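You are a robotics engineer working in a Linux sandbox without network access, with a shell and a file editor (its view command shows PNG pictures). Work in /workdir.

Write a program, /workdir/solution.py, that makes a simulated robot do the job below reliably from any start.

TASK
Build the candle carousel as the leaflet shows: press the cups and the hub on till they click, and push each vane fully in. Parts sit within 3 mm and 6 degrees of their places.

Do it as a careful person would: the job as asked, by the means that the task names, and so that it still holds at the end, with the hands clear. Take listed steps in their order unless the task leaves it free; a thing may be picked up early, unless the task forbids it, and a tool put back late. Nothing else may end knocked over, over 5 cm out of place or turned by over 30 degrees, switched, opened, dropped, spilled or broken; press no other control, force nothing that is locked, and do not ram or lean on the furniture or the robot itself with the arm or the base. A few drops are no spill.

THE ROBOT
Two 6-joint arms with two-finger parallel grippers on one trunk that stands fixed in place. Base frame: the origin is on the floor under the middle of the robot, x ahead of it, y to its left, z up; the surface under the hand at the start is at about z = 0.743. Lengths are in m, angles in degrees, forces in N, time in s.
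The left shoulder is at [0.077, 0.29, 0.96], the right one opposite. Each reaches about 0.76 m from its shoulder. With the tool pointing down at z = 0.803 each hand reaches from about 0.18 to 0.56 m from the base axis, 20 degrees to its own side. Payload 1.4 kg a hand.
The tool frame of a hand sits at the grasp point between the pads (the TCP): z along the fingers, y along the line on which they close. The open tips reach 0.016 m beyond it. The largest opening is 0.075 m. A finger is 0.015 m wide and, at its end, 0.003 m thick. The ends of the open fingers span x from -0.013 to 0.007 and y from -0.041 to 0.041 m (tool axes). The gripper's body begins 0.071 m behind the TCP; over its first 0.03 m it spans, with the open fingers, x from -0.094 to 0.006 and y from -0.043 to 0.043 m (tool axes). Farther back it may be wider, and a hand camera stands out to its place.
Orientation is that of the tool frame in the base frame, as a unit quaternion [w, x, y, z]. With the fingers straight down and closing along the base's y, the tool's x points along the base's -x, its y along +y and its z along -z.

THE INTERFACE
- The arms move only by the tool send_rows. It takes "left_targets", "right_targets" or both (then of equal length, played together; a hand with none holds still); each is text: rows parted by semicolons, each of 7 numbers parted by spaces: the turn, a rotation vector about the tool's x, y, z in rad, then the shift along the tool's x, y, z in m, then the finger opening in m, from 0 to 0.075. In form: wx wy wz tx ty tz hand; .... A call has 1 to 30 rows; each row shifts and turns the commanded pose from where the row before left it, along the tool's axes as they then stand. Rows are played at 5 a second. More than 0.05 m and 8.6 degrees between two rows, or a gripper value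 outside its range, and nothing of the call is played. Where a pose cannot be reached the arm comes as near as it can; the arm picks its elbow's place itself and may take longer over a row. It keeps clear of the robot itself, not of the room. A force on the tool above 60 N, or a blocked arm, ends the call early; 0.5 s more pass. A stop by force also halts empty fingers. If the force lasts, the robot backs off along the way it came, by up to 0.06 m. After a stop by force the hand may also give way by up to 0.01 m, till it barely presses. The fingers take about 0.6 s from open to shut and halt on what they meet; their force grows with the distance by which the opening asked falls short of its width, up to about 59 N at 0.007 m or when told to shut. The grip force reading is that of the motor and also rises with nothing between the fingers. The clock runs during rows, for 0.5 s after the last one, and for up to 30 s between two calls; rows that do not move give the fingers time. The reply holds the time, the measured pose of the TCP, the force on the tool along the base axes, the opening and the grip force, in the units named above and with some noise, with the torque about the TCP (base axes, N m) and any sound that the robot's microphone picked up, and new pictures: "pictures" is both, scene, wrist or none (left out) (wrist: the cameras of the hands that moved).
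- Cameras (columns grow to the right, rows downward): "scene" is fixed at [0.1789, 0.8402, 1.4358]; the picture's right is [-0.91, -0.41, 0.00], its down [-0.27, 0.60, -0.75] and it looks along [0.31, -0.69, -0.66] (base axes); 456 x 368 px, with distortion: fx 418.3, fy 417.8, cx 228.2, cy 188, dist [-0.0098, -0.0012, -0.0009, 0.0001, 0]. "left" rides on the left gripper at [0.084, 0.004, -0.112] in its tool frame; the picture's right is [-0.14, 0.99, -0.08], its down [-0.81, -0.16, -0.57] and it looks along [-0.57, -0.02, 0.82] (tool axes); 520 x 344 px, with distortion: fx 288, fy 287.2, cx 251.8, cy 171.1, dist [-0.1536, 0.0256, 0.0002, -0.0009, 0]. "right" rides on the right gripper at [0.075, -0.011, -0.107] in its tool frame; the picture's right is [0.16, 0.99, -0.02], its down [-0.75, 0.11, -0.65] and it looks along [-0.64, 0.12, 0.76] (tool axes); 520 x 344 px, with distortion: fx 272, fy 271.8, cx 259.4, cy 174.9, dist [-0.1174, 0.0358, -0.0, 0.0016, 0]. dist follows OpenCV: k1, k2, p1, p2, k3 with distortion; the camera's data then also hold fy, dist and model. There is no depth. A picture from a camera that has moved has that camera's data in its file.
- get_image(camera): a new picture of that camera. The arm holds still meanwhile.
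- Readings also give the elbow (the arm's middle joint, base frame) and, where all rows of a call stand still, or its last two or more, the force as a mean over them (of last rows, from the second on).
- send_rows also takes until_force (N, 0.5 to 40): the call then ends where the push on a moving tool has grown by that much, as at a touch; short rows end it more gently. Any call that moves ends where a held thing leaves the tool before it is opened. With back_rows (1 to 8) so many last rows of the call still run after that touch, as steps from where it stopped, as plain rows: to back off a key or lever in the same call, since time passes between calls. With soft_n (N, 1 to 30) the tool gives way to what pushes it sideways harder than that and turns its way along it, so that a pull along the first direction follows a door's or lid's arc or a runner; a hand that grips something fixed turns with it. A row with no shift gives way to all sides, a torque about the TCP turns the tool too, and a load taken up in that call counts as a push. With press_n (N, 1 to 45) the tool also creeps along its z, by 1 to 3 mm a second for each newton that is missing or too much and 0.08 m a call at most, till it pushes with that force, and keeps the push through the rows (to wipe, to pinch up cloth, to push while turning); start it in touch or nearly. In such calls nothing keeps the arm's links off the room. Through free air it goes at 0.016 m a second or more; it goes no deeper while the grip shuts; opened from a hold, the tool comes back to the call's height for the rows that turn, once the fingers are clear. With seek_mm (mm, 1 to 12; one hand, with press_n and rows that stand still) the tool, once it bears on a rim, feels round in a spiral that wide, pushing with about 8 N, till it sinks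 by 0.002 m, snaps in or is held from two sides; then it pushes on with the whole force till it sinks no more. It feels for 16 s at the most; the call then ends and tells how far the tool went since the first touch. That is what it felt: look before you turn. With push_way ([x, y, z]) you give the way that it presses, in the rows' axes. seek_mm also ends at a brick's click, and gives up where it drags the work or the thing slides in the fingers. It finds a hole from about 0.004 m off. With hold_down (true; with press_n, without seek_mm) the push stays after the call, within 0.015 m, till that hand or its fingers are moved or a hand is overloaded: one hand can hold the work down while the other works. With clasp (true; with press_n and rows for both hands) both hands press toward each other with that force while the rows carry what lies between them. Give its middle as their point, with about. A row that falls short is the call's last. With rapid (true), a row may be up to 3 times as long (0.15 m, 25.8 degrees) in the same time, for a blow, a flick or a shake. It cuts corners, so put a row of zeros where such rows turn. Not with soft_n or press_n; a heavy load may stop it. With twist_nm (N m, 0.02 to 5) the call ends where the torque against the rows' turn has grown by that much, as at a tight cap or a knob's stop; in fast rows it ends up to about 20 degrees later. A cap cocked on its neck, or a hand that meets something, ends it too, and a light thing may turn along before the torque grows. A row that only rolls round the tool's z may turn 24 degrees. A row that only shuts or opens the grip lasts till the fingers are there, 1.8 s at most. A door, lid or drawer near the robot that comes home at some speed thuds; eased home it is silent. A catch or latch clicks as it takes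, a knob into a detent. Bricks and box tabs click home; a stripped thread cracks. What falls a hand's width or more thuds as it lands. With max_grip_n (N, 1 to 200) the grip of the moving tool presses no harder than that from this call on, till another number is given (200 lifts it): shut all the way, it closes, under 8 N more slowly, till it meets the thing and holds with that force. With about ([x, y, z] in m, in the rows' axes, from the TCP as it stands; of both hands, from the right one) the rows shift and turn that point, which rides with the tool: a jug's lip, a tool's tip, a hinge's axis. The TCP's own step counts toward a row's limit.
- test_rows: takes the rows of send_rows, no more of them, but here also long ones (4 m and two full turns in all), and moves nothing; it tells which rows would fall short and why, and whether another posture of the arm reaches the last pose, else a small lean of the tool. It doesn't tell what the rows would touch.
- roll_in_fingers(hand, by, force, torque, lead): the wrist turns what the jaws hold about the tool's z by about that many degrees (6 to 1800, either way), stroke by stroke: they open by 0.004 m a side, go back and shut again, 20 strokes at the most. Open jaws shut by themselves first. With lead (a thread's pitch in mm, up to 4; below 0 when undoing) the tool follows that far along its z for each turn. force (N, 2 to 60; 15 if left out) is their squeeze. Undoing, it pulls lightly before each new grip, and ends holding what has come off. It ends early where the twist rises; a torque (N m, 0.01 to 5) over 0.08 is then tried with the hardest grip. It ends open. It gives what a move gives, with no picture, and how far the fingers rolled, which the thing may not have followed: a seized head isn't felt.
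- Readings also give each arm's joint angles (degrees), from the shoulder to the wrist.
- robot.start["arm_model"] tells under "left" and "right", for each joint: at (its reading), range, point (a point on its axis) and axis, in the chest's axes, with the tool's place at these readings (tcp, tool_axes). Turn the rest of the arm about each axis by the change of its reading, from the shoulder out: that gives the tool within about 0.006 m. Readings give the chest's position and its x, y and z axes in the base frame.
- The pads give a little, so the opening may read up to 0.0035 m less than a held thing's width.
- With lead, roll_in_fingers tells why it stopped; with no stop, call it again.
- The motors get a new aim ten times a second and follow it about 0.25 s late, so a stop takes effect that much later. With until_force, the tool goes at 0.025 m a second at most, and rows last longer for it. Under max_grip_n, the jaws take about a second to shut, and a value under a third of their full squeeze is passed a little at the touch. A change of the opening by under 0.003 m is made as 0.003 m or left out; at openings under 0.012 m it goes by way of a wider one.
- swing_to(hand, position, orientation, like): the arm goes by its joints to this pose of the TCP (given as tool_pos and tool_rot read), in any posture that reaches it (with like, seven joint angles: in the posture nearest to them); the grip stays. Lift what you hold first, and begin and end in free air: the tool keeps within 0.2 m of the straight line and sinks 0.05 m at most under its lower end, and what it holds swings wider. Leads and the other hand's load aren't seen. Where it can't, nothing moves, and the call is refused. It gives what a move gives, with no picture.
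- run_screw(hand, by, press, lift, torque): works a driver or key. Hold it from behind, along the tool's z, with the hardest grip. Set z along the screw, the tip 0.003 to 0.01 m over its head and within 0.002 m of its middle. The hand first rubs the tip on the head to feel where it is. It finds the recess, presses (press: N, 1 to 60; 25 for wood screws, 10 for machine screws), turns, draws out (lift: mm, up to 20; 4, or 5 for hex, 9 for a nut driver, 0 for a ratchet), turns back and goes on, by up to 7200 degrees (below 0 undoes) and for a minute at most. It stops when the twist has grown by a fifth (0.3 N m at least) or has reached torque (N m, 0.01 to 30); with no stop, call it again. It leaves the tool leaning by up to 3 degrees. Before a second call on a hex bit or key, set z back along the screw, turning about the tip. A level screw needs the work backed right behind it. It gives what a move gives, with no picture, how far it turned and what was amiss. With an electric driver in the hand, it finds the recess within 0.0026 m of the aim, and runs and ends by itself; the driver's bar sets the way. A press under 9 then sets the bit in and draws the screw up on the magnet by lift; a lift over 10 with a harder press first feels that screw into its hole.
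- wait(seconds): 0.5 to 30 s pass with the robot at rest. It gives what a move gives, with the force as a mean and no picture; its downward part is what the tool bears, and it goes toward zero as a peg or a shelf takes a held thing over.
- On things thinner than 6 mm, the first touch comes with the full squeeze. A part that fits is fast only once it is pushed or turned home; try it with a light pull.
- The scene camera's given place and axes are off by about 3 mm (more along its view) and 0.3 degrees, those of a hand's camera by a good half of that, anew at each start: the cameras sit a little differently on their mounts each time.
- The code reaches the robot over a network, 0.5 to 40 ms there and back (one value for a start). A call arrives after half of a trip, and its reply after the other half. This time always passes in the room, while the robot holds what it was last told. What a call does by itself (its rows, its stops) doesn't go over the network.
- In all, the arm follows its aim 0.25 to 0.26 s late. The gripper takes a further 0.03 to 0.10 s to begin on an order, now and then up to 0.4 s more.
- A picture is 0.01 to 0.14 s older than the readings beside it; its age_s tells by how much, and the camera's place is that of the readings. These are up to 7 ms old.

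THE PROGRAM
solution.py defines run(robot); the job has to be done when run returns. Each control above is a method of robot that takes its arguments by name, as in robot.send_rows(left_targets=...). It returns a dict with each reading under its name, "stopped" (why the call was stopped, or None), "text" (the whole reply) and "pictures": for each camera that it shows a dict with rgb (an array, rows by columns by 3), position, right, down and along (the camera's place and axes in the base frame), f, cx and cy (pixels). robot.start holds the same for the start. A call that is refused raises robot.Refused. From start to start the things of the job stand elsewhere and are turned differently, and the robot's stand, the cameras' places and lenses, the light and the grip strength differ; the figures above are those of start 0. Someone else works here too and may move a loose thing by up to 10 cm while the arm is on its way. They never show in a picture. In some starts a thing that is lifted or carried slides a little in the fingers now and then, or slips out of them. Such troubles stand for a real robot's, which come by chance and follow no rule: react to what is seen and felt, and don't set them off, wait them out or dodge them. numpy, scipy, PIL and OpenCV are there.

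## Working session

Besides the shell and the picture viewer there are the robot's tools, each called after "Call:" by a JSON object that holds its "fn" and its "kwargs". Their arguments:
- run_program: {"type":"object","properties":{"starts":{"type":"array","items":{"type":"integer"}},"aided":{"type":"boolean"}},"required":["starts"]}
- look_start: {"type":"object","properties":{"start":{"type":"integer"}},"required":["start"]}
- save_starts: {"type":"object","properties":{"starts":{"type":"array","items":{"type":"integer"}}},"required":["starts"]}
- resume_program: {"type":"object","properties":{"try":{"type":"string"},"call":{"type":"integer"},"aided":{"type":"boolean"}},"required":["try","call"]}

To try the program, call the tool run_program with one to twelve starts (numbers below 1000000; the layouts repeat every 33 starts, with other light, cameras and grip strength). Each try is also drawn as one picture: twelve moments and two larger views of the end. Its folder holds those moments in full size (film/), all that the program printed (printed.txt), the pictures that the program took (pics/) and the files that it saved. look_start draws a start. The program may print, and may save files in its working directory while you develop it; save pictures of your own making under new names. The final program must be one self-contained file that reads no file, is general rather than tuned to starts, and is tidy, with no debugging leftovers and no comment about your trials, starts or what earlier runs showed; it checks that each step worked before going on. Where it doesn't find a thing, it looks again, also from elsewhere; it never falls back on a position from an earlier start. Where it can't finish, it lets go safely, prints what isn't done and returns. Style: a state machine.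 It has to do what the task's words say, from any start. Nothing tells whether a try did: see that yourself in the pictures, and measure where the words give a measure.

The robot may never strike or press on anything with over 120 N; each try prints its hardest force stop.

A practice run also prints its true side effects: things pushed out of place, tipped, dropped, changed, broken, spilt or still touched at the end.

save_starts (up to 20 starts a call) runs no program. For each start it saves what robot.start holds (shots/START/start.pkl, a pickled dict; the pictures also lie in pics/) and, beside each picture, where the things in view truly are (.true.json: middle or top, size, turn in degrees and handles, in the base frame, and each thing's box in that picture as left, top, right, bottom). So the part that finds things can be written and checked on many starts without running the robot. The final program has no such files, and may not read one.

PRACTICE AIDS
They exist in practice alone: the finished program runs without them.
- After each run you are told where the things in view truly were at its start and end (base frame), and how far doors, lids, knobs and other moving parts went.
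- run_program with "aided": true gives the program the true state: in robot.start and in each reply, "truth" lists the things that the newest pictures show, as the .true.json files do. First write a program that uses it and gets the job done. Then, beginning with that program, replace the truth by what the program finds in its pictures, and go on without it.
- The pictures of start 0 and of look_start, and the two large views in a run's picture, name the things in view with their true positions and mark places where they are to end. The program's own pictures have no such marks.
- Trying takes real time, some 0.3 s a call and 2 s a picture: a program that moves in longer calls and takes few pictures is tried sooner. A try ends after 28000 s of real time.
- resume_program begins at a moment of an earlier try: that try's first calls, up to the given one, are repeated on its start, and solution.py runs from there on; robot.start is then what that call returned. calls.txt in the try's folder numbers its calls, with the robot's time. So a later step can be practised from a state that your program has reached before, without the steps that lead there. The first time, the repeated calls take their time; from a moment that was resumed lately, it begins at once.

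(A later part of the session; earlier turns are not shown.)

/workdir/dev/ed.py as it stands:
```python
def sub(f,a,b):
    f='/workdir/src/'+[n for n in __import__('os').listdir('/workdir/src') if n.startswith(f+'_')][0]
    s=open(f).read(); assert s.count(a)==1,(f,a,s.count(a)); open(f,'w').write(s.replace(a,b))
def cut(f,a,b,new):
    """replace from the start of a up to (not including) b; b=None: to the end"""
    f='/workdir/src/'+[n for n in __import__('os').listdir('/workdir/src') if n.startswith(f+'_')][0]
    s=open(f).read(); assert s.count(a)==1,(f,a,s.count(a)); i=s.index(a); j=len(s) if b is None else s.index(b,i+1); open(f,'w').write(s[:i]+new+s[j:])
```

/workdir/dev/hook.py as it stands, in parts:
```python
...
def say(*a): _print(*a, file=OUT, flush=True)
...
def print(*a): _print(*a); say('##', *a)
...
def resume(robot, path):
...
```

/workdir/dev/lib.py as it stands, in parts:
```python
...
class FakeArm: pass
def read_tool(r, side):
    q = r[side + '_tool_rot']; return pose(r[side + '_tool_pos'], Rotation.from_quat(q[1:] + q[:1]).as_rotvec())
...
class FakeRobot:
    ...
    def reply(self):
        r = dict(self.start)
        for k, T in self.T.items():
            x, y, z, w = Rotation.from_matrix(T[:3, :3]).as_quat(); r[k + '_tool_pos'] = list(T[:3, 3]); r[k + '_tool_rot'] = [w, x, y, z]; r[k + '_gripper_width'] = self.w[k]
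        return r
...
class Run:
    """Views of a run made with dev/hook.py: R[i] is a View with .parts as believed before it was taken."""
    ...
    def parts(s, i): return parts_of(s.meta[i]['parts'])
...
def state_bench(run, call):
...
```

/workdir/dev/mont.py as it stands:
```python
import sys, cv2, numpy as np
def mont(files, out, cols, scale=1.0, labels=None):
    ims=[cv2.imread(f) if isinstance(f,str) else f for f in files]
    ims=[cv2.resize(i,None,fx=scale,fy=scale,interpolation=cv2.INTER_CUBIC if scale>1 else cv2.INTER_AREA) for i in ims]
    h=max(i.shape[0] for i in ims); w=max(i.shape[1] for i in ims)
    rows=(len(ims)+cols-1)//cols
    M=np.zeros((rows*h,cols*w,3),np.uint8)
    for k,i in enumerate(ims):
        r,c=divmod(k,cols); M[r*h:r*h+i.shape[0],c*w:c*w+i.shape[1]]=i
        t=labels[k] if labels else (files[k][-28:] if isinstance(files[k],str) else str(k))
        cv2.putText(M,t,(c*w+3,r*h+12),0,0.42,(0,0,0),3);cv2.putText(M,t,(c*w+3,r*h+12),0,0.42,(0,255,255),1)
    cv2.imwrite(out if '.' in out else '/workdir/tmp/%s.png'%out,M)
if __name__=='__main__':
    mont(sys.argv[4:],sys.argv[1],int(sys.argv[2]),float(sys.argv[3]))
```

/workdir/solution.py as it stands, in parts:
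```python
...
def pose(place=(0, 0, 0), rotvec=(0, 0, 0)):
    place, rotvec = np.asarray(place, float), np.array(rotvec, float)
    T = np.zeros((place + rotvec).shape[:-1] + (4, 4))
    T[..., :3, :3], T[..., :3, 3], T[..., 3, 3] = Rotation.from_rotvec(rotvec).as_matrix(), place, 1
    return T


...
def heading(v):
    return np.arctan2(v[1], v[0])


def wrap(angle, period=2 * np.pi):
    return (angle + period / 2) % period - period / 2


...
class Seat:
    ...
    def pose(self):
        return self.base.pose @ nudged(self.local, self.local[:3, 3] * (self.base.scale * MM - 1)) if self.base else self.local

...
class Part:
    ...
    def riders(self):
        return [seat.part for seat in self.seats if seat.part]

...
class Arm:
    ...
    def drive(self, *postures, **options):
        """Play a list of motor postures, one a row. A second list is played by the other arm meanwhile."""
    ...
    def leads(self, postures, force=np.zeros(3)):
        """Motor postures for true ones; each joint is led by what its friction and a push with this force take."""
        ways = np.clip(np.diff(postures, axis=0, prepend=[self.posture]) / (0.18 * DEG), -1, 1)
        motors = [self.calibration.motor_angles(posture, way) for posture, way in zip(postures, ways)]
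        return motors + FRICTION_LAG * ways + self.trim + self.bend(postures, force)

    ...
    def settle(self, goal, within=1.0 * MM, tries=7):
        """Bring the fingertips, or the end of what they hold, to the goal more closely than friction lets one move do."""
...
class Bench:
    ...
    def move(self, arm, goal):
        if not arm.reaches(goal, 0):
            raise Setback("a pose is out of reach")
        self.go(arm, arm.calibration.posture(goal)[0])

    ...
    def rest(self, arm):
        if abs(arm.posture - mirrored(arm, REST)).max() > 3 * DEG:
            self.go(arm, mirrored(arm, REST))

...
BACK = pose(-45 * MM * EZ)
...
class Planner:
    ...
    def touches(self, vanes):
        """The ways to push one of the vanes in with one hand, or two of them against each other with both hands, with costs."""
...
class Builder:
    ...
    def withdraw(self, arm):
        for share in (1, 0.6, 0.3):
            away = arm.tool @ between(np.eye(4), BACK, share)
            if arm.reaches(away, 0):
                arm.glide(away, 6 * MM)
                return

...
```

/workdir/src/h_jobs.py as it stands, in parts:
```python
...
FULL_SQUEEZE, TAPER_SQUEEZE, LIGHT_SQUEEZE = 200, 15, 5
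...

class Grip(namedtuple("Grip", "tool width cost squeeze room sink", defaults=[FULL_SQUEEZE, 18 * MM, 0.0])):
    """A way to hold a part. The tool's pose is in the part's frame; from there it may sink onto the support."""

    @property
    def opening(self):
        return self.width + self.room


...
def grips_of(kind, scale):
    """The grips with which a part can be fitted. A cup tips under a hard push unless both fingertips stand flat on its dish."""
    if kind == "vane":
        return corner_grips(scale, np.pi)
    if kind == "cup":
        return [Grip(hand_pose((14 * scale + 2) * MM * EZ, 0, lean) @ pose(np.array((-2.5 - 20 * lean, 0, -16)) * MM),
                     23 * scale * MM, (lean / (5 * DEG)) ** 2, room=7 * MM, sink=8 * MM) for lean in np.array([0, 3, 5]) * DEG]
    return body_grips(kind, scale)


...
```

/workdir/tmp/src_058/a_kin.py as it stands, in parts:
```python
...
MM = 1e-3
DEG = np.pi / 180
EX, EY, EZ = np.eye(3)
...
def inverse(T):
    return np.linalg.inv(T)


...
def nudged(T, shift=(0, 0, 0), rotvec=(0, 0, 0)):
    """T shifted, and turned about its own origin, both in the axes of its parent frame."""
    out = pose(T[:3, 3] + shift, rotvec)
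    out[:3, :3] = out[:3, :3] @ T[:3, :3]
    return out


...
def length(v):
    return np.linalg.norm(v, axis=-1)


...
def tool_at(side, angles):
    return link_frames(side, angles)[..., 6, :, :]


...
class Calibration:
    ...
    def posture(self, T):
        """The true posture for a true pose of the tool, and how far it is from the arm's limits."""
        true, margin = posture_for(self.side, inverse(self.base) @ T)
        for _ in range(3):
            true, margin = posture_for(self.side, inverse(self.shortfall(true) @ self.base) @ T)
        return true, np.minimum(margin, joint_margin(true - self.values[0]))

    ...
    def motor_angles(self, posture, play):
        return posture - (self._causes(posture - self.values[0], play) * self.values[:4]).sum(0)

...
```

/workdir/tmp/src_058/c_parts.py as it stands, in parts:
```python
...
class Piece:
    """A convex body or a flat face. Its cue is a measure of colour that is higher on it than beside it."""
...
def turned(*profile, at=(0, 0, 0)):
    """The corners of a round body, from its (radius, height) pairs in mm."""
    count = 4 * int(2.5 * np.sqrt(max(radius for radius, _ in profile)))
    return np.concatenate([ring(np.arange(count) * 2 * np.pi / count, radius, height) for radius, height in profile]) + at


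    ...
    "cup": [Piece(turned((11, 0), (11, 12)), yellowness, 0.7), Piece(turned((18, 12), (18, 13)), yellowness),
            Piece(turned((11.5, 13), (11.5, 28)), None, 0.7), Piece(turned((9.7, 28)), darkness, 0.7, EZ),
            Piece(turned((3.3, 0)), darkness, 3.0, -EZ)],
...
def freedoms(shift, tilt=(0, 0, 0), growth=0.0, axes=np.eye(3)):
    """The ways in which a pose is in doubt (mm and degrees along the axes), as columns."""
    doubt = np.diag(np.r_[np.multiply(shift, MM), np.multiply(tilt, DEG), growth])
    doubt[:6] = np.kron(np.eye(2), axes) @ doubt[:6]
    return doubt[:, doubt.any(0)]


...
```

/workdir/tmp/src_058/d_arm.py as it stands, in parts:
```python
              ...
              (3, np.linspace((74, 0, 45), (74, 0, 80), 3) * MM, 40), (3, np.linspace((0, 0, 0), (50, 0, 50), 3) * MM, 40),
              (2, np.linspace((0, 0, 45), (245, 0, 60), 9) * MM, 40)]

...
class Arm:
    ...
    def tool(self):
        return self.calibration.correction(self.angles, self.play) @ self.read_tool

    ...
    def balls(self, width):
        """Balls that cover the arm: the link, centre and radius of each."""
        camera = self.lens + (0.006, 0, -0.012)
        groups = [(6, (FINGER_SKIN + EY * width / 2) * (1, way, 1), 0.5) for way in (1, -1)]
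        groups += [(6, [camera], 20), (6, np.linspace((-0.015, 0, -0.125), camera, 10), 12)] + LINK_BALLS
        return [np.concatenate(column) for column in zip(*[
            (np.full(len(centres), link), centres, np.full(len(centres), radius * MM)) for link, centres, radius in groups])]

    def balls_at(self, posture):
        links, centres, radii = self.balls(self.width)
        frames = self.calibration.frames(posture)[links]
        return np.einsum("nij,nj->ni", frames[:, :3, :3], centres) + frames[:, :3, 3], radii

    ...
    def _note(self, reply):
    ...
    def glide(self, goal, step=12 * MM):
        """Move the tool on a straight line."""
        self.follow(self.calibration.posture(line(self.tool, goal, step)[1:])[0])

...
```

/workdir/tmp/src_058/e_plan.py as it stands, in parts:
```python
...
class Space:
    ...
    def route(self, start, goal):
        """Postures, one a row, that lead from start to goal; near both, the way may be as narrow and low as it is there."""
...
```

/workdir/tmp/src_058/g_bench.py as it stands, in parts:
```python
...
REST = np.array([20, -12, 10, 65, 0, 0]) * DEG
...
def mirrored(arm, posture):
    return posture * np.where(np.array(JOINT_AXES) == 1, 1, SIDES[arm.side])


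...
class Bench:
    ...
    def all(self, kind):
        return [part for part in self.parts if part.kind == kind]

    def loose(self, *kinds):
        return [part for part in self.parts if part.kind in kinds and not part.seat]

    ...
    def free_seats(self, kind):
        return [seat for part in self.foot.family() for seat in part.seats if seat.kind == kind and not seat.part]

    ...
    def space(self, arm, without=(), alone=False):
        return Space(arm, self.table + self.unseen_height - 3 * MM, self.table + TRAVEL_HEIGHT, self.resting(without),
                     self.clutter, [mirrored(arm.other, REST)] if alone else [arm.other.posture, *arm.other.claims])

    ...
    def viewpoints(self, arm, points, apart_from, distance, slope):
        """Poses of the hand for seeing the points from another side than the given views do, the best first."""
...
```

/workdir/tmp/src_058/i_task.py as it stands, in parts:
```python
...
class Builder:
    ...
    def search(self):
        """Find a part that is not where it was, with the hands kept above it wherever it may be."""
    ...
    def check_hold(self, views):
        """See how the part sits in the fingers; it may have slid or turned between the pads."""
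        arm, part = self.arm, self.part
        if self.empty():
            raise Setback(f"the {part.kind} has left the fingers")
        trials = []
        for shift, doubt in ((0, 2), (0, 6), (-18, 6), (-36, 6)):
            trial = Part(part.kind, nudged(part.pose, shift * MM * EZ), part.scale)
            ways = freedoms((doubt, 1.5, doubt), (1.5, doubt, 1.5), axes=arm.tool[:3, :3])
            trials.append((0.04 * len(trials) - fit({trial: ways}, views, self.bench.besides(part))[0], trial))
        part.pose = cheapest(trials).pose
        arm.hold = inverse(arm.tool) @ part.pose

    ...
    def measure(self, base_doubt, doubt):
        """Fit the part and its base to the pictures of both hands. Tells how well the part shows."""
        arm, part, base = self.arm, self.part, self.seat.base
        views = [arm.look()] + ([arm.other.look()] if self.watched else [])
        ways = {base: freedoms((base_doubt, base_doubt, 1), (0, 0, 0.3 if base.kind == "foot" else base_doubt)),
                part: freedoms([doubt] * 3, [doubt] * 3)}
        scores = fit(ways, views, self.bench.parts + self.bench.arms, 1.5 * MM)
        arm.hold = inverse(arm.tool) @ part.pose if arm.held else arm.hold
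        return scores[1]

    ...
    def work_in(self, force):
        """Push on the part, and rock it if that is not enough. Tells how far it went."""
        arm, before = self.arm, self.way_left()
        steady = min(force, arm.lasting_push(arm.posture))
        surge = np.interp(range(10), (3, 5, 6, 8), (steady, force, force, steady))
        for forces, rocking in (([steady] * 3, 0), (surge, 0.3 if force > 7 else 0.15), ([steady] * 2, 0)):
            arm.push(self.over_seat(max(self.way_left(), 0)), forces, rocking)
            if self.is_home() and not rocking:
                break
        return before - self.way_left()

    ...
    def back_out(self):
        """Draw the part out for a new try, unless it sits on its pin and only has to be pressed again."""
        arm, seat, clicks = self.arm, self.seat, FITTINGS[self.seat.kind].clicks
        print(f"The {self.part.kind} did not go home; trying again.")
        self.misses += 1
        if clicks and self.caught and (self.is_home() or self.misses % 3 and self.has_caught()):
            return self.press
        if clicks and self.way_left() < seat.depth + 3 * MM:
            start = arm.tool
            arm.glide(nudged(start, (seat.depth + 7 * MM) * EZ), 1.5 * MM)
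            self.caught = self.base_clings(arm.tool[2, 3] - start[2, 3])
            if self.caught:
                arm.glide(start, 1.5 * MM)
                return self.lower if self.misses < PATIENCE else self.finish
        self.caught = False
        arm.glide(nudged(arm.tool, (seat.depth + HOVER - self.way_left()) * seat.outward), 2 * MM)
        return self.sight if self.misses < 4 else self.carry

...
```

```bash
cd /workdir && sed -n 55,82p runs/059_start105/dev.txt | cut -c1-170; ls runs/059_start105/film runs/059_start122/film; sed -n 1,140p src/a_kin.py
```

```text
  review t248 c170 
choose t248 c170 JOB carry right cup [ 389.5 -472.8  741.4] -> [ 492.7 -159.1  761.7] pitch 0 cost 0.0
      fit confirm [47] cup 0.54 [ 1.1 -1.8 -0.6] [0. 0. 0.]
      fit confirm [47, 48] cup 0.61 [-0.4  0.6  0.8] [0. 0. 0.]
      fit confirm [47, 48, 49] cup 0.62 [-0.2  0.   0.6] [0. 0. 0.]
  approach t263 c181 miss [-0.2  0.3  0.4]
  grasp t266 c183 width 22.6 of 23.1
  lift t270 c185 
      fit check_hold [50] cup 0.62 [1.5 0.2 1.3] [-1.8 -4.2  0.3]
      fit check_hold [50] cup 0.66 [ 2.5 -0.5  3. ] [-5.2 -9.   0.2]
      fit check_hold [50] cup 0.59 [ 5.8 -2.5  9.1] [-2.6 -3.9  0.1]
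      fit check_hold [50] cup 0.14 [ 0.7  0.  -2.2] [2.3 4.2 0. ]
  carry t276 c188 hold [-0.   0.5 -7.3] [ -0.1 -10.5  -0. ]
   !! 292.7 {'left hand out of reach, approached as far as the arm can': 'row 4 (row 4: the arm would meet the other arm; short by 0.019 m and 3.0 degrees)', 'the left fo
## Setback in 'sight': left hand out of reach, approached as far as the arm can
  recover t295 c195 
      fit check_hold [52] cup 0.61 [-0.8  1.5 -4.5] [-0.3  1.8 -0. ]
      fit check_hold [52] cup 0.65 [-0.8  1.8 -5.6] [-0.6  2.  -0. ]
      fit check_hold [52] cup 0.60 [ 0.7  2.6 10.8] [-0.1 -0.8 -0.2]
      fit check_hold [52] cup 0.53 [ 1.1 12.2 11.1] [4.6 0.3 0.2]
  carry t309 c200 hold [-2.4  1.1 -3.1] [-1.7 -9.8 -0.2]
   !! 326.8 {'left hand out of reach, approached as far as the arm can': 'row 2 (row 2: the arm would meet the other arm; short by 0.01 m and 1.0 degrees)'}
## Setback in 'sight': left hand out of reach, approached as far as the arm can
  recover t329 c207 
      fit check_hold [54] cup 0.62 [-0.4  0.8 -1.6] [0.1 0.8 0.1]
      fit check_hold [54] cup 0.63 [-0.4  0.9 -2.1] [0.  0.9 0.1]
      fit check_hold [54] cup 0.58 [ 0.3  1.3 14.5] [-0.2 -0.3 -0. ]
      fit check_hold [54] cup 0.54 [ 1.7 11.5 15.2] [ 5.9 -0.4  0.1]
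runs/059_start105/film:
00_0s.png
01_26s.png
02_59s.png
03_86s.png
04_125s.png
05_156s.png
06_210s.png
07_260s.png
08_326s.png
09_407s.png
10_537s.png
11_651s.png

runs/059_start122/film:
00_0s.png
01_25s.png
02_65s.png
03_91s.png
04_147s.png
05_188s.png
06_271s.png
07_342s.png
08_488s.png
09_600s.png
10_787s.png
11_872s.png
"""Build the candle carousel in the leaflet's order: cups, candles, spindle, firs, hub, vanes."""
import contextlib
import copy
import heapq
import itertools
from collections import namedtuple

import cv2
import numpy as np
from scipy import ndimage, signal, sparse
from scipy.sparse.csgraph import connected_components
from scipy.spatial import ConvexHull, cKDTree
from scipy.spatial.transform import Rotation

# ---------------------------------------------------------------------------
# Poses are 4 x 4 matrices; lengths are in metres, angles in radians.
# ---------------------------------------------------------------------------

MM = 1e-3
DEG = np.pi / 180
EX, EY, EZ = np.eye(3)


def pose(place=(0, 0, 0), rotvec=(0, 0, 0)):
    place, rotvec = np.asarray(place, float), np.array(rotvec, float)
    T = np.zeros((place + rotvec).shape[:-1] + (4, 4))
    T[..., :3, :3], T[..., :3, 3], T[..., 3, 3] = Rotation.from_rotvec(rotvec).as_matrix(), place, 1
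    return T


def turn(axis, angle):
    return pose(rotvec=np.multiply.outer(angle, axis))


def combinations(*values):
    return np.array(list(itertools.product(*values))).T


def inverse(T):
    return np.linalg.inv(T)


def carry(T, points):
    return np.asarray(points, float) @ T[:3, :3].T + T[:3, 3]


def rotvec_of(T):
    return Rotation.from_matrix(T[:3, :3]).as_rotvec()


def nudged(T, shift=(0, 0, 0), rotvec=(0, 0, 0)):
    """T shifted, and turned about its own origin, both in the axes of its parent frame."""
    out = pose(T[:3, 3] + shift, rotvec)
    out[:3, :3] = out[:3, :3] @ T[:3, :3]
    return out


def between(A, B, share):
    return nudged(A, share * (B[:3, 3] - A[:3, 3]), share * rotvec_of(B @ inverse(A)))


def length(v):
    return np.linalg.norm(v, axis=-1)


def unit(v):
    return v / np.maximum(length(v), 1e-12)[..., None]


def heading(v):
    return np.arctan2(v[1], v[0])


def wrap(angle, period=2 * np.pi):
    return (angle + period / 2) % period - period / 2


def tilt_of(T):
    return np.arccos(np.clip(T[2, 2], -1, 1))


def ring(angles, radius=1.0, height=0.0):
    angles = np.asarray(angles, float)
    return np.stack([radius * np.cos(angles), radius * np.sin(angles), height + 0 * angles], -1)


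def hand_pose(place, yaw, pitch, roll=0.0):
    """The tool at place, its fingers swung by pitch from straight down toward the heading yaw."""
    return pose(place) @ turn(EZ, yaw) @ turn(EY, np.pi - pitch) @ turn(EZ, roll)


# ---------------------------------------------------------------------------
# Kinematics. Both arms are alike; a posture is six angles, counted from the
# one with the upper arm upright and all the rest pointing ahead.
# ---------------------------------------------------------------------------

SIDES = {"left": 1.0, "right": -1.0}
JOINT_AXES = (2, 1, 1, 1, 2, 0)
LINKS = np.array([(0.02, 0, 0), (0, 0, 0.264), (0.245, 0, 0.06), (0.074, 0, 0), (0.0353, 0, 0), (0.131, 0, -0.044)])
UPPER_ARM, FOREARM, ELBOW_CROOK = length(LINKS[1]), length(LINKS[2]), np.arctan2(LINKS[2, 0], LINKS[2, 2])
JOINT_LOW = np.array([-100, -60, -88, -88, -88, -118]) * DEG
JOINT_HIGH = np.array([100, 118, 80, 88, 88, 118]) * DEG
FLANGE = turn(EY, np.pi / 2)
LINK_MASSES = (0.0, 1.47, 0.98, 0.47, 0.4, 0.7)
MASS_CENTRES = np.array([(0, 0, 0), (0, 0, 0.132), (0.122, 0, 0.03), (0.052, 0, 0.05), (0.035, 0, 0), (0.04, 0, -0.004)])


def shoulder(side):
    return np.array([0.06, 0.3 * SIDES[side], 0.96])


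def link_frames(side, angles):
    """The frames of the six links and of the tool, for one posture or a stack of them."""
    angles = np.asarray(angles, float)
    frames = np.zeros(angles.shape[:-1] + (7, 4, 4))
    T, offset = np.eye(4), shoulder(side)
    for j, axis in enumerate(JOINT_AXES):
        u, v = (axis + 1) % 3, (axis + 2) % 3
        step = np.zeros(angles.shape[:-1] + (4, 4))
        step[..., axis, axis] = step[..., 3, 3] = 1
        step[..., u, u] = step[..., v, v] = np.cos(angles[..., j])
        step[..., v, u] = np.sin(angles[..., j])
        step[..., u, v] = -step[..., v, u]
        step[..., :3, 3] = offset
        T = frames[..., j, :, :] = T @ step
        offset = LINKS[j]
    frames[..., 6, :, :] = T @ pose(offset) @ FLANGE
    return frames


def tool_at(side, angles):
    return link_frames(side, angles)[..., 6, :, :]


def joint_axes(frames):
    return np.einsum("...jab,jb->...ja", frames[..., :6, :3, :3], np.eye(3)[list(JOINT_AXES)])


def joint_margin(angles):
    return np.minimum(angles - JOINT_LOW, JOINT_HIGH - angles).min(-1)
```

View /workdir/runs/059_start105/film.png

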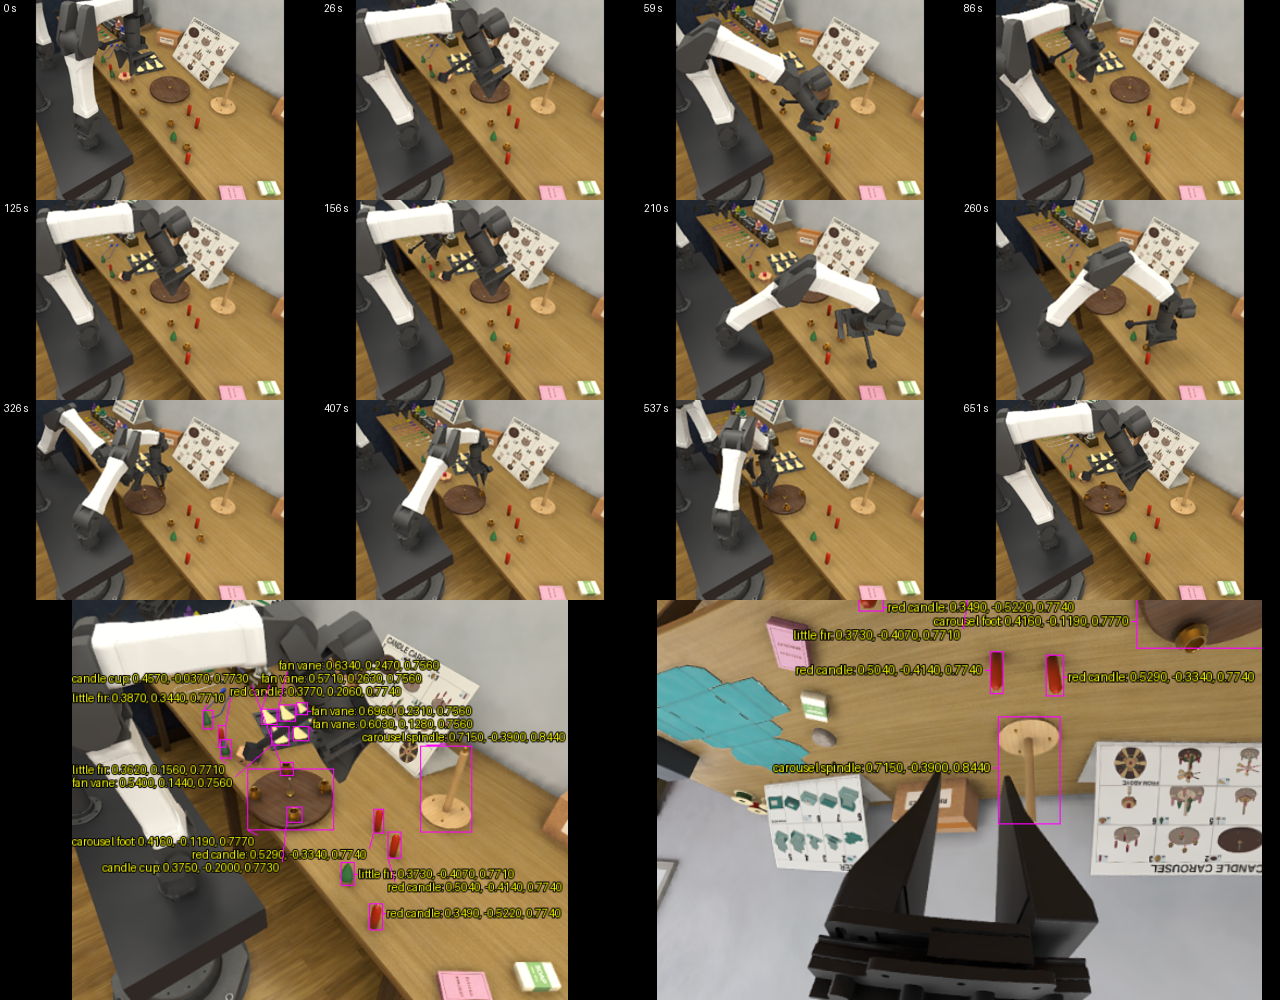

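```bash
cd /workdir/dev && export OMP_NUM_THREADS=1 && cat > ag.py <<'EOF'
from lib import *
for run,call,ids in (('059_start105',170,(51,53)),('059_start122',425,None)):
    R=Run(run); B,P=state_bench(run,call)
    if ids is None:
        import re
        L=open(R.dir+'/dev.txt').read().split('\n'); ids=[]
        for n,l in enumerate(L):
            if 'meet the other' in l: ids.append(int(re.search(r'\[(\d+)\]',L[n+3])[1])-1)
    for i in ids:
        m=R.meta[i]; B.parts=R.parts(i); B.foot=B.all('foot')[0]; A=[a for a in B.arms if a.side==m['side']][0]; O=A.other
        A.robot.T[A.side]=m['read_tool']; A.robot.w[A.side]=m['width']; A.robot.T[O.side]=tool_at(O.side,O.calibration.motor_angles(mirrored(O,REST),np.zeros(6)))
        for a in B.arms: a._note(A.robot.reply())
        cup=min(B.loose('cup'),key=lambda p:length(p.place-A.tool[:3,3])); A.held=cup; A.hold=inverse(A.tool)@cup.pose
        seat=min(B.free_seats('cup'),key=lambda s:length(s.mouth-cup.place)); A.claims=[A.calibration.posture(nudged(A.tool,-.04*EZ))[0]]
        at=next(B.viewpoints(O,seat.entrance,[R[i]],0.17,25*DEG)); sp=B.space(O); way=sp.route(O.posture,O.calibration.posture(at)[0])
        print(run,i,'holder',A.posture/DEG,'offs',A.calibration.values[0]/DEG,O.calibration.values[0]/DEG,len(way))
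        c2,r2=A.balls_at(A.posture); l2,p2,_=A.balls(A.width); l1,p1,_=O.balls(O.width)
        for n,q in enumerate(way):
            c1,r1=O.balls_at(q); G=length(c1[:,None]-c2)-r1[:,None]-r2; a,b=np.unravel_index(G.argmin(),G.shape)
            if G.min()<.09: print('  ',n+1,(q/DEG).round(),'gap %.0f'%(G.min()*1000),'mover',l1[a],(p1[a]*1000).round(),'holder',l2[b],(p2[b]*1000).round(),(c1[a]*1000).round())
EOF
python ag.py
```

```text
059_start105 51 holder [ 26.14  60.08 -36.55  73.67  -8.02 -52.21] offs [ 0.16  0.08  0.28  3.74 -1.91 -4.81] [-0.2  -0.04  0.76  0.03  0.02  1.06] 39
   23 [-30.  28.  17.  32.  42. -37.] gap 81 mover 3 [74.  0. 80.] holder 3 [25.  0. 25.] [ 456.   72. 1018.]
   24 [-34.  29.  17.  31.  45. -38.] gap 69 mover 3 [74.  0. 80.] holder 3 [25.  0. 25.] [ 444.   49. 1012.]
   25 [-37.  30.  17.  30.  48. -39.] gap 58 mover 3 [74.  0. 80.] holder 6 [ -44.    0. -190.] [ 431.   26. 1005.]
   26 [-40.  31.  17.  29.  51. -40.] gap 52 mover 3 [74.  0. 80.] holder 6 [ -44.    0. -190.] [416.   4. 999.]
   27 [-44.  32.  17.  28.  54. -41.] gap 53 mover 3 [74.  0. 80.] holder 6 [ -44.    0. -190.] [399. -17. 992.]
   28 [-47.  33.  17.  27.  57. -42.] gap 56 mover 3 [74.  0. 80.] holder 2 [184.   0.  56.] [382. -37. 986.]
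   29 [-50.  34.  17.  26.  60. -42.] gap 52 mover 6 [-94. -64. -70.] holder 6 [-86.  36. -79.] [431. -17. 922.]
   30 [-54.  35.  16.  25.  63. -43.] gap 56 mover 6 [-85. -61. -63.] holder 6 [-86.  36. -79.] [415. -29. 911.]
   31 [-55.  37.  13.  24.  61. -44.] gap 52 mover 6 [-66. -55. -47.] holder 6 [-86.  36. -79.] [413. -37. 893.]
   32 [-57.  39.  10.  23.  59. -45.] gap 51 mover 6 [-66. -55. -47.] holder 6 [-62.  36. -79.] [408. -63. 894.]
   33 [-59.  41.   7.  22.  57. -45.] gap 52 mover 6 [-66. -55. -47.] holder 6 [-38.  36. -79.] [402. -89. 894.]
   34 [-61.  43.   4.  21.  55. -46.] gap 55 mover 6 [-66. -55. -47.] holder 6 [ -2.  36. -79.] [ 394. -115.  895.]
   35 [-63.  44.   1.  20.  52. -47.] gap 58 mover 3 [74.  0. 80.] holder 2 [61.  0. 49.] [ 303. -165.  987.]
   36 [-65.  46.  -2.  19.  50. -48.] gap 60 mover 3 [50.  0. 50.] holder 2 [31.  0. 47.] [ 275. -147.  997.]
   37 [-66.  48.  -5.  18.  51. -48.] gap 59 mover 3 [50.  0. 50.] holder 2 [31.  0. 47.] [ 270. -159.  999.]
   38 [-67.  49.  -8.  17.  51. -49.] gap 59 mover 3 [50.  0. 50.] holder 2 [ 0.  0. 45.] [ 265. -170. 1001.]
   39 [-68.  51. -11.  16.  52. -50.] gap 59 mover 3 [50.  0. 50.] holder 2 [ 0.  0. 45.] [ 258. -181. 1003.]
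059_start105 53 holder [ 26.16  56.63 -30.93  69.88  -8.3  -52.32] offs [ 0.16  0.08  0.28  3.74 -1.91 -4.81] [-0.2  -0.04  0.76  0.03  0.02  1.06] 34
   19 [-32.  26.  10.  52.  28. -28.] gap 76 mover 3 [74.  0. 80.] holder 3 [25.  0. 25.] [ 448.   62. 1035.]
   20 [-35.  28.  10.  49.  30. -29.] gap 63 mover 3 [74.  0. 80.] holder 3 [25.  0. 25.] [ 438.   40. 1026.]
   21 [-38.  29.  10.  47.  31. -31.] gap 52 mover 3 [74.  0. 80.] holder 6 [ -44.    0. -190.] [ 428.   19. 1017.]
   22 [-41.  31.  11.  44.  32. -33.] gap 44 mover 3 [74.  0. 80.] holder 6 [ -44.    0. -190.] [ 416.   -2. 1007.]
   23 [-44.  33.  11.  42.  33. -34.] gap 44 mover 3 [74.  0. 80.] holder 6 [ -44.    0. -190.] [402. -23. 998.]
   24 [-47.  34.  11.  39.  35. -36.] gap 47 mover 6 [-94. -64. -70.] holder 6 [-86.  36. -79.] [420. -23. 898.]
   25 [-50.  36.  11.  37.  36. -37.] gap 51 mover 6 [-94. -64. -70.] holder 6 [-86.  36. -79.] [409. -41. 891.]
   26 [-53.  37.  11.  34.  37. -39.] gap 61 mover 6 [-94. -56. -69.] holder 6 [-74.  36. -79.] [398. -52. 885.]
   27 [-56.  39.  11.  32.  38. -41.] gap 71 mover 6 [-86. -36. -79.] holder 6 [-62.  36. -79.] [373. -52. 889.]
   28 [-58.  40.   8.  29.  40. -42.] gap 65 mover 6 [-94. -47. -67.] holder 6 [-38.  36. -79.] [387. -84. 889.]
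   29 [-59.  42.   5.  27.  42. -43.] gap 61 mover 6 [-94. -64. -70.] holder 6 [ -2.  36. -79.] [ 383. -122.  896.]
   30 [-61.  44.   2.  25.  44. -45.] gap 59 mover 6 [-94. -39. -66.] holder 6 [ -2.  36. -79.] [ 385. -119.  909.]
   31 [-63.  46.  -1.  23.  46. -46.] gap 62 mover 6 [-77. -40. -52.] holder 6 [ -2.  36. -79.] [ 381. -137.  897.]
   32 [-65.  47.  -4.  20.  48. -47.] gap 67 mover 3 [50.  0. 50.] holder 2 [61.  0. 49.] [ 280. -151.  996.]
   33 [-66.  49.  -7.  18.  50. -48.] gap 67 mover 3 [50.  0. 50.] holder 2 [31.  0. 47.] [ 270. -166.  999.]
   34 [-68.  51. -11.  16.  52. -50.] gap 69 mover 3 [50.  0. 50.] holder 2 [31.  0. 47.] [ 258. -181. 1003.]
059_start122 87 holder [ 21.32  61.41 -39.82  69.87   7.89  88.95] offs [-0.32  0.66  0.28 -0.    2.13 -1.32] [ 0.11  0.51  0.19 -0.39  0.26  0.49] 38
   19 [-42.  14.  17.  52.  46. -61.] gap 84 mover 6 [-61. -62. -62.] holder 6 [  88.   -9. -123.] [ 403.   72. 1000.]
   20 [-45.  15.  17.  51.  48. -64.] gap 77 mover 6 [-77. -61. -62.] holder 6 [  88.   -9. -123.] [ 405.   59. 1007.]
   21 [-49.  17.  18.  51.  50. -67.] gap 73 mover 6 [-77. -61. -62.] holder 6 [  88.   -9. -123.] [ 395.   43. 1003.]
   22 [-50.  19.  15.  51.  51. -68.] gap 63 mover 6 [-69. -57. -51.] holder 6 [  88.   -9. -123.] [396.  37. 984.]
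   23 [-51.  22.  13.  51.  51. -68.] gap 56 mover 6 [-66. -55. -47.] holder 6 [  88.   -9. -123.] [397.  26. 973.]
   24 [-53.  25.  11.  52.  51. -69.] gap 52 mover 6 [-76. -55. -54.] holder 6 [  88.   -9. -123.] [398.   9. 977.]
   25 [-54.  28.   8.  52.  51. -70.] gap 51 mover 6 [-76. -55. -54.] holder 6 [  88.   -9. -123.] [397.  -6. 969.]
   26 [-55.  31.   6.  52.  52. -70.] gap 55 mover 6 [-80. -56. -58.] holder 6 [  88.   -9. -123.] [396. -22. 965.]
   27 [-57.  34.   4.  53.  52. -71.] gap 61 mover 3 [74.  0. 80.] holder 2 [92.  0. 51.] [ 321. -102. 1009.]
   28 [-57.  36.   1.  53.  52. -72.] gap 59 mover 3 [74.  0. 80.] holder 2 [92.  0. 51.] [ 321. -113. 1005.]
   29 [-58.  38.  -2.  54.  53. -72.] gap 58 mover 3 [74.  0. 80.] holder 2 [92.  0. 51.] [ 320. -124. 1000.]
   30 [-59.  41.  -5.  55.  53. -73.] gap 57 mover 3 [50.  0. 50.] holder 2 [61.  0. 49.] [ 303. -110. 1019.]
   31 [-60.  43.  -7.  55.  53. -73.] gap 56 mover 3 [50.  0. 50.] holder 2 [61.  0. 49.] [ 302. -120. 1013.]
   32 [-61.  45. -10.  56.  53. -74.] gap 55 mover 3 [25.  0. 25.] holder 2 [31.  0. 47.] [ 288. -109. 1033.]
   33 [-61.  47. -13.  57.  54. -74.] gap 54 mover 3 [25.  0. 25.] holder 2 [31.  0. 47.] [ 286. -119. 1027.]
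   34 [-62.  50. -16.  56.  55. -76.] gap 52 mover 3 [25.  0. 25.] holder 2 [31.  0. 47.] [ 286. -129. 1023.]
   35 [-62.  52. -18.  54.  56. -77.] gap 51 mover 3 [25.  0. 25.] holder 2 [31.  0. 47.] [ 286. -138. 1019.]
   36 [-63.  54. -21.  53.  57. -78.] gap 51 mover 3 [0. 0. 0.] holder 2 [31.  0. 47.] [ 273. -122. 1037.]
   37 [-63.  56. -24.  52.  58. -79.] gap 51 mover 3 [0. 0. 0.] holder 2 [31.  0. 47.] [ 272. -130. 1032.]
   38 [-64.  58. -26.  51.  59. -81.] gap 52 mover 3 [0. 0. 0.] holder 2 [31.  0. 47.] [ 270. -138. 1026.]
059_start122 89 holder [ 20.44  63.53 -41.17  70.39  10.99  87.74] offs [-0.32  0.66  0.28 -0.    2.13 -1.32] [ 0.11  0.51  0.19 -0.39  0.26  0.49] 34
   18 [-34.  14.  31.  43.  52. -23.] gap 86 mover 3 [74.  0. 80.] holder 6 [  88.   -9. -123.] [ 375.   82. 1022.]
   19 [-36.  14.  30.  40.  49. -29.] gap 80 mover 3 [74.  0. 80.] holder 6 [  88.   -9. -123.] [ 373.   66. 1027.]
   20 [-38.  15.  29.  36.  47. -35.] gap 77 mover 3 [74.  0. 80.] holder 6 [  88.   -9. -123.] [ 370.   50. 1032.]
   21 [-40.  16.  28.  33.  44. -41.] gap 69 mover 6 [-94. -64. -70.] holder 6 [  88.   -9. -123.] [418.  66. 961.]
   22 [-43.  17.  27.  29.  42. -47.] gap 54 mover 6 [-94. -64. -70.] holder 6 [  88.   -9. -123.] [420.  47. 971.]
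   23 [-45.  18.  26.  26.  39. -53.] gap 46 mover 6 [-94. -64. -70.] holder 6 [  88.   -9. -123.] [420.  29. 981.]
   24 [-47.  18.  25.  23.  37. -59.] gap 42 mover 6 [-85. -61. -63.] holder 6 [  88.   -9. -123.] [416.  14. 979.]
   25 [-49.  19.  24.  19.  34. -65.] gap 41 mover 6 [-66. -55. -47.] holder 6 [  88.   -9. -123.] [411.  -4. 962.]
   26 [-51.  20.  23.  16.  32. -71.] gap 47 mover 6 [-67. -46. -46.] holder 6 [  88.   -9. -123.] [405. -17. 967.]
   27 [-52.  22.  22.  15.  34. -69.] gap 50 mover 6 [-77. -40. -52.] holder 6 [  88.   -9. -123.] [404. -20. 971.]
   28 [-54.  25.  20.  14.  37. -67.] gap 54 mover 6 [-77. -40. -52.] holder 6 [  88.   -9. -123.] [403. -34. 966.]
   29 [-55.  27.  18.  13.  40. -64.] gap 53 mover 3 [74.  0. 80.] holder 2 [61.  0. 49.] [ 323.  -82. 1042.]
   30 [-57.  30.  17.  12.  42. -62.] gap 49 mover 3 [74.  0. 80.] holder 2 [61.  0. 49.] [ 318.  -95. 1034.]
   31 [-58.  33.  15.  11.  45. -60.] gap 48 mover 3 [74.  0. 80.] holder 2 [61.  0. 49.] [ 312. -108. 1025.]
   32 [-59.  35.  13.  11.  48. -57.] gap 50 mover 3 [74.  0. 80.] holder 2 [61.  0. 49.] [ 306. -121. 1015.]
   33 [-61.  38.  12.  10.  50. -55.] gap 55 mover 3 [74.  0. 80.] holder 2 [31.  0. 47.] [ 299. -134. 1005.]
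   34 [-62.  40.  10.   9.  53. -53.] gap 62 mover 3 [74.  0. 80.] holder 2 [31.  0. 47.] [ 291. -146.  995.]
```

View /workdir/runs/059_start105/film/08_326s.png

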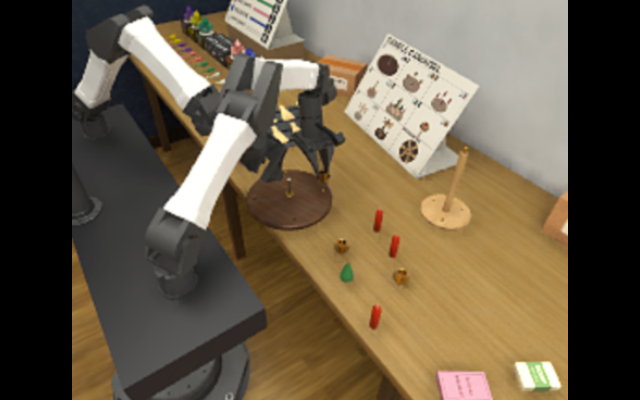

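```bash
cd /workdir/dev && cat > _e.py <<'EOF'
from ed import *
sub('d','''              (2, np.linspace((0, 0, 45), (245, 0, 60), 9) * MM, 40)]''','''              (2, np.linspace((0, 0, 45), (245, 0, 60), 9) * MM, 40), (1, np.linspace((0, 0, 90), (0, 0, 270), 7) * MM, 40)]''')
sub('c','Piece(turned((11.5, 13), (11.5, 28)), None, 0.7)','Piece(turned((11.5, 12), (11.5, 28)), None, 0.7)')
sub('h','''class Grip(namedtuple("Grip", "tool width cost squeeze room sink", defaults=[FULL_SQUEEZE, 18 * MM, 0.0])):
    """A way to hold a part. The tool's pose is in the part's frame; from there it may sink onto the support."""''',
'''class Grip(namedtuple("Grip", "tool width cost squeeze room sink swivels", defaults=[FULL_SQUEEZE, 18 * MM, 0.0, True])):
    """A way to hold a part. The tool's pose is in the part's frame; from there it may sink onto the support."""''')
sub('h','''(lean / (5 * DEG)) ** 2, room=7 * MM, sink=8 * MM) for lean in np.array([0, 3, 5]) * DEG]''','''(lean / (5 * DEG)) ** 2, FULL_SQUEEZE, 7 * MM, 8 * MM, False) for lean in np.array([0, 3, 5]) * DEG]''')
sub('i','''ways = freedoms((doubt, 1.5, doubt), (1.5, doubt, 1.5), axes=arm.tool[:3, :3])''','''ways = freedoms((doubt, 1.5, doubt), np.multiply((1.5, doubt, 1.5), self.job.grip.swivels), axes=arm.tool[:3, :3])''')
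sub('i','''part: freedoms([doubt] * 3, [doubt] * 3)}''','''part: freedoms([doubt] * 3, [doubt * self.job.grip.swivels] * 3)}''')
sub('i','''(surge, 0.3 if force > 7 else 0.15)''','''(surge, np.clip(0.025 * force, 0.15, 0.3 + 0.2 * min(self.misses, 2)))''')
sub('i','''            start = arm.tool
            arm.glide(nudged(start, (seat.depth + 7 * MM) * EZ), 1.5 * MM)''','''            self.measure(5, 0.5)
            start = arm.tool
            arm.glide(nudged(start, (seat.depth + 7 * MM) * EZ), 1.5 * MM)''')
EOF
python _e.py
for s in 137 119; do echo == $s; grep -n "JOB\|PRODS\|  audit\|true vanes" ../runs/058_start$s/dev.txt | sed -n '/ hub /,$p' | cut -d: -f2- | sed 's/\[ *[-0-9. ]*\] -> \[ *[-0-9. ]*\]//' | cut -c1-130; done
```

```text
== 137
choose t1238 c896 JOB carry left hub  pitch 21 cost 0.1
choose t1325 c962 JOB carry left vane  pitch 16 cost 0.1
      true vanes t1383  -174:1.5
  audit t1413 c1035 [1.8][-173.5]
choose t1413 c1035 JOB rake left vane  pitch 25 cost 0.4
choose t1449 c1055 JOB carry left vane  pitch 8 cost 0.2
      true vanes t1505  -172:3.7 -112:1.9
  audit t1533 c1124 [4.4 2.2][-172. -112.]
choose t1533 c1124 JOB rake left vane  pitch 40 cost 0.7
choose t1571 c1142 JOB twirl left hub  turn 30 pitch 29 cost 0.0
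choose t1596 c1161 JOB carry left vane  pitch 16 cost 0.3
      true vanes t1659  -144:7.1 -85:4.4 156:2.7
  audit t1686 c1238 [7.9 5.5 3.6][-144.  -84.  156.]
choose t1686 c1238 JOB twirl left hub  turn 45 pitch 29 cost 0.0
choose t1716 c1259 JOB carry left vane  pitch 24 cost -0.0
      true vanes t1772  -161:8.3 -101:9.2 -41:6.1 139:0.5
  audit t1799 c1331 [9.2 6.2 2.4 9.8][-101.  -41.  139. -161.]
choose t1799 c1331 PRODS l-161 r-101
      true vanes t1831  -161:4.6 -101:1.7 -41:5.4 139:2.5
  audit t1859 c1357 [2.6 6.2 3.3 5.2][-100.8  -40.8  139.2 -160.8]
choose t1859 c1357 JOB rake left vane  pitch 40 cost 0.7
choose t1895 c1375 JOB twirl left hub  turn 60 pitch 29 cost 0.0
choose t1921 c1394 JOB carry left vane  pitch 24 cost 0.5
      true vanes t1978  -161:3.5 -101:9.7 -41:5.4 19:6.0 139:1.1
  audit t2007 c1466 [ 6.   7.5  5.1 10.6  2.5][ -40.4   19.6 -160.4 -100.4  139.6]
choose t2007 c1466 PRODS r-100
      true vanes t2020  -160:3.6 -101:2.8 -41:5.6 20:6.2 139:2.4
  audit t2048 c1485 [6.1 7.1 5.1 3.6 3.5][ -40.3   19.7 -160.3 -100.3  139.7]
choose t2048 c1485 JOB rake left vane  pitch 40 cost 2.3
choose t2089 c1506 JOB rake left vane  pitch 40 cost 2.3
choose t2118 c1525 JOB twirl left hub  turn 60 pitch 29 cost 0.0
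choose t2145 c1544 JOB carry left vane  pitch 32 cost -0.3
      true vanes t2205  -160:5.3 -100:4.7 -40:8.3 20:7.1 80:7.5 140:3.4
  audit t2232 c1623 [8.4 8.  6.3 9.6 6.  3.8][  20.3   80.3  -99.7  -39.7 -159.7  140.3]
choose t2232 c1623 PRODS l140+r-40 l20+r-160 l80+r-100
      true vanes t2303  -161:2.7 -101:1.3 -41:7.9 19:2.7 79:1.3 139:7.9
  audit t2328 c1666 [3.3 2.7 2.6 8.6 3.7 9.1][  19.5   79.5 -100.5  -40.5 -160.5  139.5]
choose t2328 c1666 PRODS l140+r-40 l20+r-160 l80+r-100
      true vanes t2401  -163:1.9 -103:1.2 -43:7.4 17:1.9 77:1.2 137:7.4
  audit t2427 c1712 [3.  2.5 2.4 8.2 3.  8.2][  17.7   77.7 -102.3  -42.3 -162.3  137.7]
choose t2427 c1712 JOB twirl left hub  turn 15 pitch 29 cost 0.0
choose t2455 c1729 PRODS l153+r-27 l33+r-147 l93+r-87
      true vanes t2522  -149:2.1 -89:1.6 -29:6.5 31:2.1 91:1.6 151:6.5
  audit t2548 c1772 [3.6 2.  2.5 7.5 2.8 7.6][  31.4   91.4  -88.6  -28.6 -148.6  151.4]
== 119
choose t1090 c859 JOB carry right hub  pitch 37 cost 0.1
choose t1158 c912 JOB carry left vane  pitch 8 cost 0.9
      true vanes t1220  -177:1.0
  audit t1247 c983 [1.9][-176.7]
choose t1247 c983 JOB rake left vane  pitch 35 cost 0.6
choose t1283 c1002 JOB carry left vane  pitch 8 cost 1.3
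choose t1332 c1036 JOB carry right vane  pitch 16 cost 0.1
      true vanes t1398  -178:3.0 -117:1.5
  audit t1426 c1112 [2.1 3.9][-116.8 -176.8]
choose t1426 c1112 JOB rake left vane  pitch 55 cost 1.0
choose t1501 c1158 JOB rake left vane  pitch 25 cost 2.0
choose t1538 c1177 JOB rake left vane  pitch 20 cost 2.1
choose t1568 c1196 JOB twirl right hub  turn 30 pitch 30 cost 0.1
choose t1593 c1214 JOB carry left vane  pitch 8 cost 1.3
      true vanes t1657  -147:4.7 -87:10.0 153:1.0
  audit t1681 c1289 [11.6  6.2  2.6][ -86. -146.  154.]
choose t1681 c1289 PRODS r-86
      true vanes t1692  -147:4.7 -86:1.1 154:1.9
  audit t1720 c1309 [2.5 6.3 2.8][ -85.7 -145.7  154.3]
choose t1720 c1309 JOB twirl right hub  turn 45 pitch 30 cost 0.0
choose t1744 c1325 JOB carry left vane  pitch 16 cost 0.4
      true vanes t1805  -162:4.9 -102:5.3 -42:8.6 138:1.6
  audit t1830 c1397 [ 2.2 10.4  6.9  5.8][ 138.8  -41.2 -101.2 -161.2]
choose t1830 c1397 PRODS r-41
      true vanes t1842  -162:4.9 -102:5.1 -42:0.6 138:1.8
  audit t1872 c1416 [2.3 2.3 6.8 5.9][ 138.4  -41.6 -101.6 -161.6]
choose t1872 c1416 JOB rake left vane  pitch 30 cost 0.5
choose t1912 c1439 JOB twirl right hub  turn 60 pitch 30 cost 0.0
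choose t1940 c1459 JOB carry left vane  pitch 16 cost 0.2
      true vanes t2067  -163:14.0 -102:7.6 -42:5.9 18:13.3 138:1.5
  audit t2094 c1608 [15.8 15.4  2.3  8.1  8.9][-161.2   18.8  138.8  -41.2 -101.2]
choose t2094 c1608 JOB twirl right hub  turn -90 pitch 29 cost 0.0
choose t2123 c1625 PRODS l110+r-70
      true vanes t2143  -131:6.9 49:3.4 168:8.5
choose t2407 c1785 PRODS l170 r-130
      true vanes t2436  -120:2.0 60:3.4 180:0.9
  audit t2463 c1811 [4.3 3.  2.5][  60.7 -119.3 -179.3]
choose t2463 c1811 JOB carry left vane  pitch 16 cost 0.2
choose t2521 c1842 JOB carry left vane  pitch 32 cost 0.9
      true vanes t2571  -180:3.1 -120:3.1 60:4.1 121:1.1
  audit t2597 c1911 [5.7 3.8 3.8 2.3][  60.8 -119.2 -179.2  120.8]
choose t2597 c1911 JOB rake left vane  pitch 50 cost 0.9
choose t2640 c1933 JOB twirl right hub  turn -75 pitch 29 cost 0.0
choose t2669 c1950 JOB carry left vane  pitch 0 cost 0.4
      true vanes t2723  -134:1.7 -14:5.7 46:9.0 106:5.2 166:5.6
  audit t2747 c2009 [ 7.2  3.4  6.2  6.5 11.2][ -13.5 -133.5  166.5  106.5   46.5]
choose t2747 c2009 PRODS l46
      true vanes t2766  -135:1.7 -15:5.5 45:1.2 105:5.3 165:4.9
  audit t2790 c2030 [7.  3.6 6.2 6.7 2.4][ -14.3 -134.3  165.7  105.7   45.7]
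```

```bash
cd /workdir && cat > dev/x9.py <<'EOF'

def peek(b, tag):
    A = b.bench.arms[0]; T = []; at = lambda t: np.array(t['centre']) * 1000
    for cam in ('scene', 'left', 'right'):
        U = A.robot.get_image(camera=cam).get('truth'); U = U.get('things') if isinstance(U, dict) else U
        T += [u for u in U if 'vane' in u['name'] and at(u)[2] > 900 and all(length(at(u) - at(t)) > 9 for t in T)]
        if len(T) == 6: break
    c = np.mean([at(t) for t in T], 0); T.sort(key=lambda t: heading(at(t) - c))
    if len(T) < 6: return say('PEEK', tag, [(at(t), t['tilt']) for t in T])
    say('PEEK %-12s t%.1f' % (tag, NOW['t']), c, *['%.0f: %.1f z%.1f |' % (heading(at(u) - c) / DEG, length((at(t) - at(u))[:2]) / 2 - 65.6 * b.bench.scale, (at(t) + at(u))[2] / 2) for t, u in zip(T[:3], T[3:])])

def ready(b, head):
    hub = b.bench.all('hub')[0]; V = [v for v in hub.riders() if abs(wrap(heading(v.seat.outward) / DEG - head, 180)) < 25]
    prods = min((t for t in b.planner.touches(V) if len(t[1]) == 2), key=lambda t: t[0])[1]
    b.bench.rest(prods[0].arm.other)
    for arm, vane, start, stroke in prods:
        arm.opening = 0.0; b.bench.move(arm, start @ BACK); arm.settle(start, 2 * MM)
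    return prods
def play(prods, shares, backs=(), force=0):
    prods[0].arm.drive(*[arm.leads(arm.calibration.posture(pose([stroke + s * MM * (0.5 * EZ - vane.seat.outward) for s in shares] + [stroke + x * MM * vane.seat.outward + z * MM * EZ for x, z in backs]) @ start)[0], -force * vane.seat.outward) for arm, vane, start, stroke in prods])
def leave(b, prods, out=5):
    for arm, vane, _, _ in prods: vane.pose = nudged(vane.seat.pose, out * MM * vane.seat.outward); b.withdraw(arm)
EOF
cat > dev/x9a.py <<'EOF'

def run(robot):
    b = resume(robot, '058_start137/state_1623.pkl'); peek(b, 'start')
    for head in (80, 20, 140):
        p = ready(b, head); play(p, (0, 0), [(15, 0)]); peek(b, 'prod %d' % head); leave(b, p); peek(b, ' left')
    p = ready(b, 80); play(p, (0, 0, 0)); peek(b, 'touch')
    for force in (3, 6, 10, 15, 20, 25, 30, 36, 42):
        try: play(p, (-5, -5, -5), (), force)
        except Setback as s: say(s); break
        peek(b, 'F %d' % force); say('     ', *[a.force for a in b.bench.arms], *[(a.tool[:3, 3] - q.start[:3, 3] - q.stroke) * 1000 for a, q in ((q.arm, q) for q in p)])
        if max(length(q.arm.tool[:3, 3] - q.start[:3, 3] - q.stroke) for q in p) > 0.04: break
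EOF
cat src/*.py dev/hook.py dev/x9.py dev/x9a.py > solution.py && cd dev && cat > t9.py <<'EOF'
from lib import *
B,P=state_bench('058_start137',1623)
b=Builder.__new__(Builder); b.bench=B; b.planner=P
exec(open('x9.py').read())
for A in B.arms: B.rest(A)
for head in (80,20,140):
    p=ready(b,head); play(p,(0,0),[(15,0)]); leave(b,p); print(head,'ok')
p=ready(b,80); play(p,(-5,-5),(),30); print([q.arm.tool[:3,3]-q.start[:3,3] for q in p])
EOF
OMP_NUM_THREADS=1 timeout 300 python t9.py
```

```text
80 ok
20 ok
140 ok
[array([-0.06, -0.15,  0.05]), array([0.01, 0.17, 0.11])]
```

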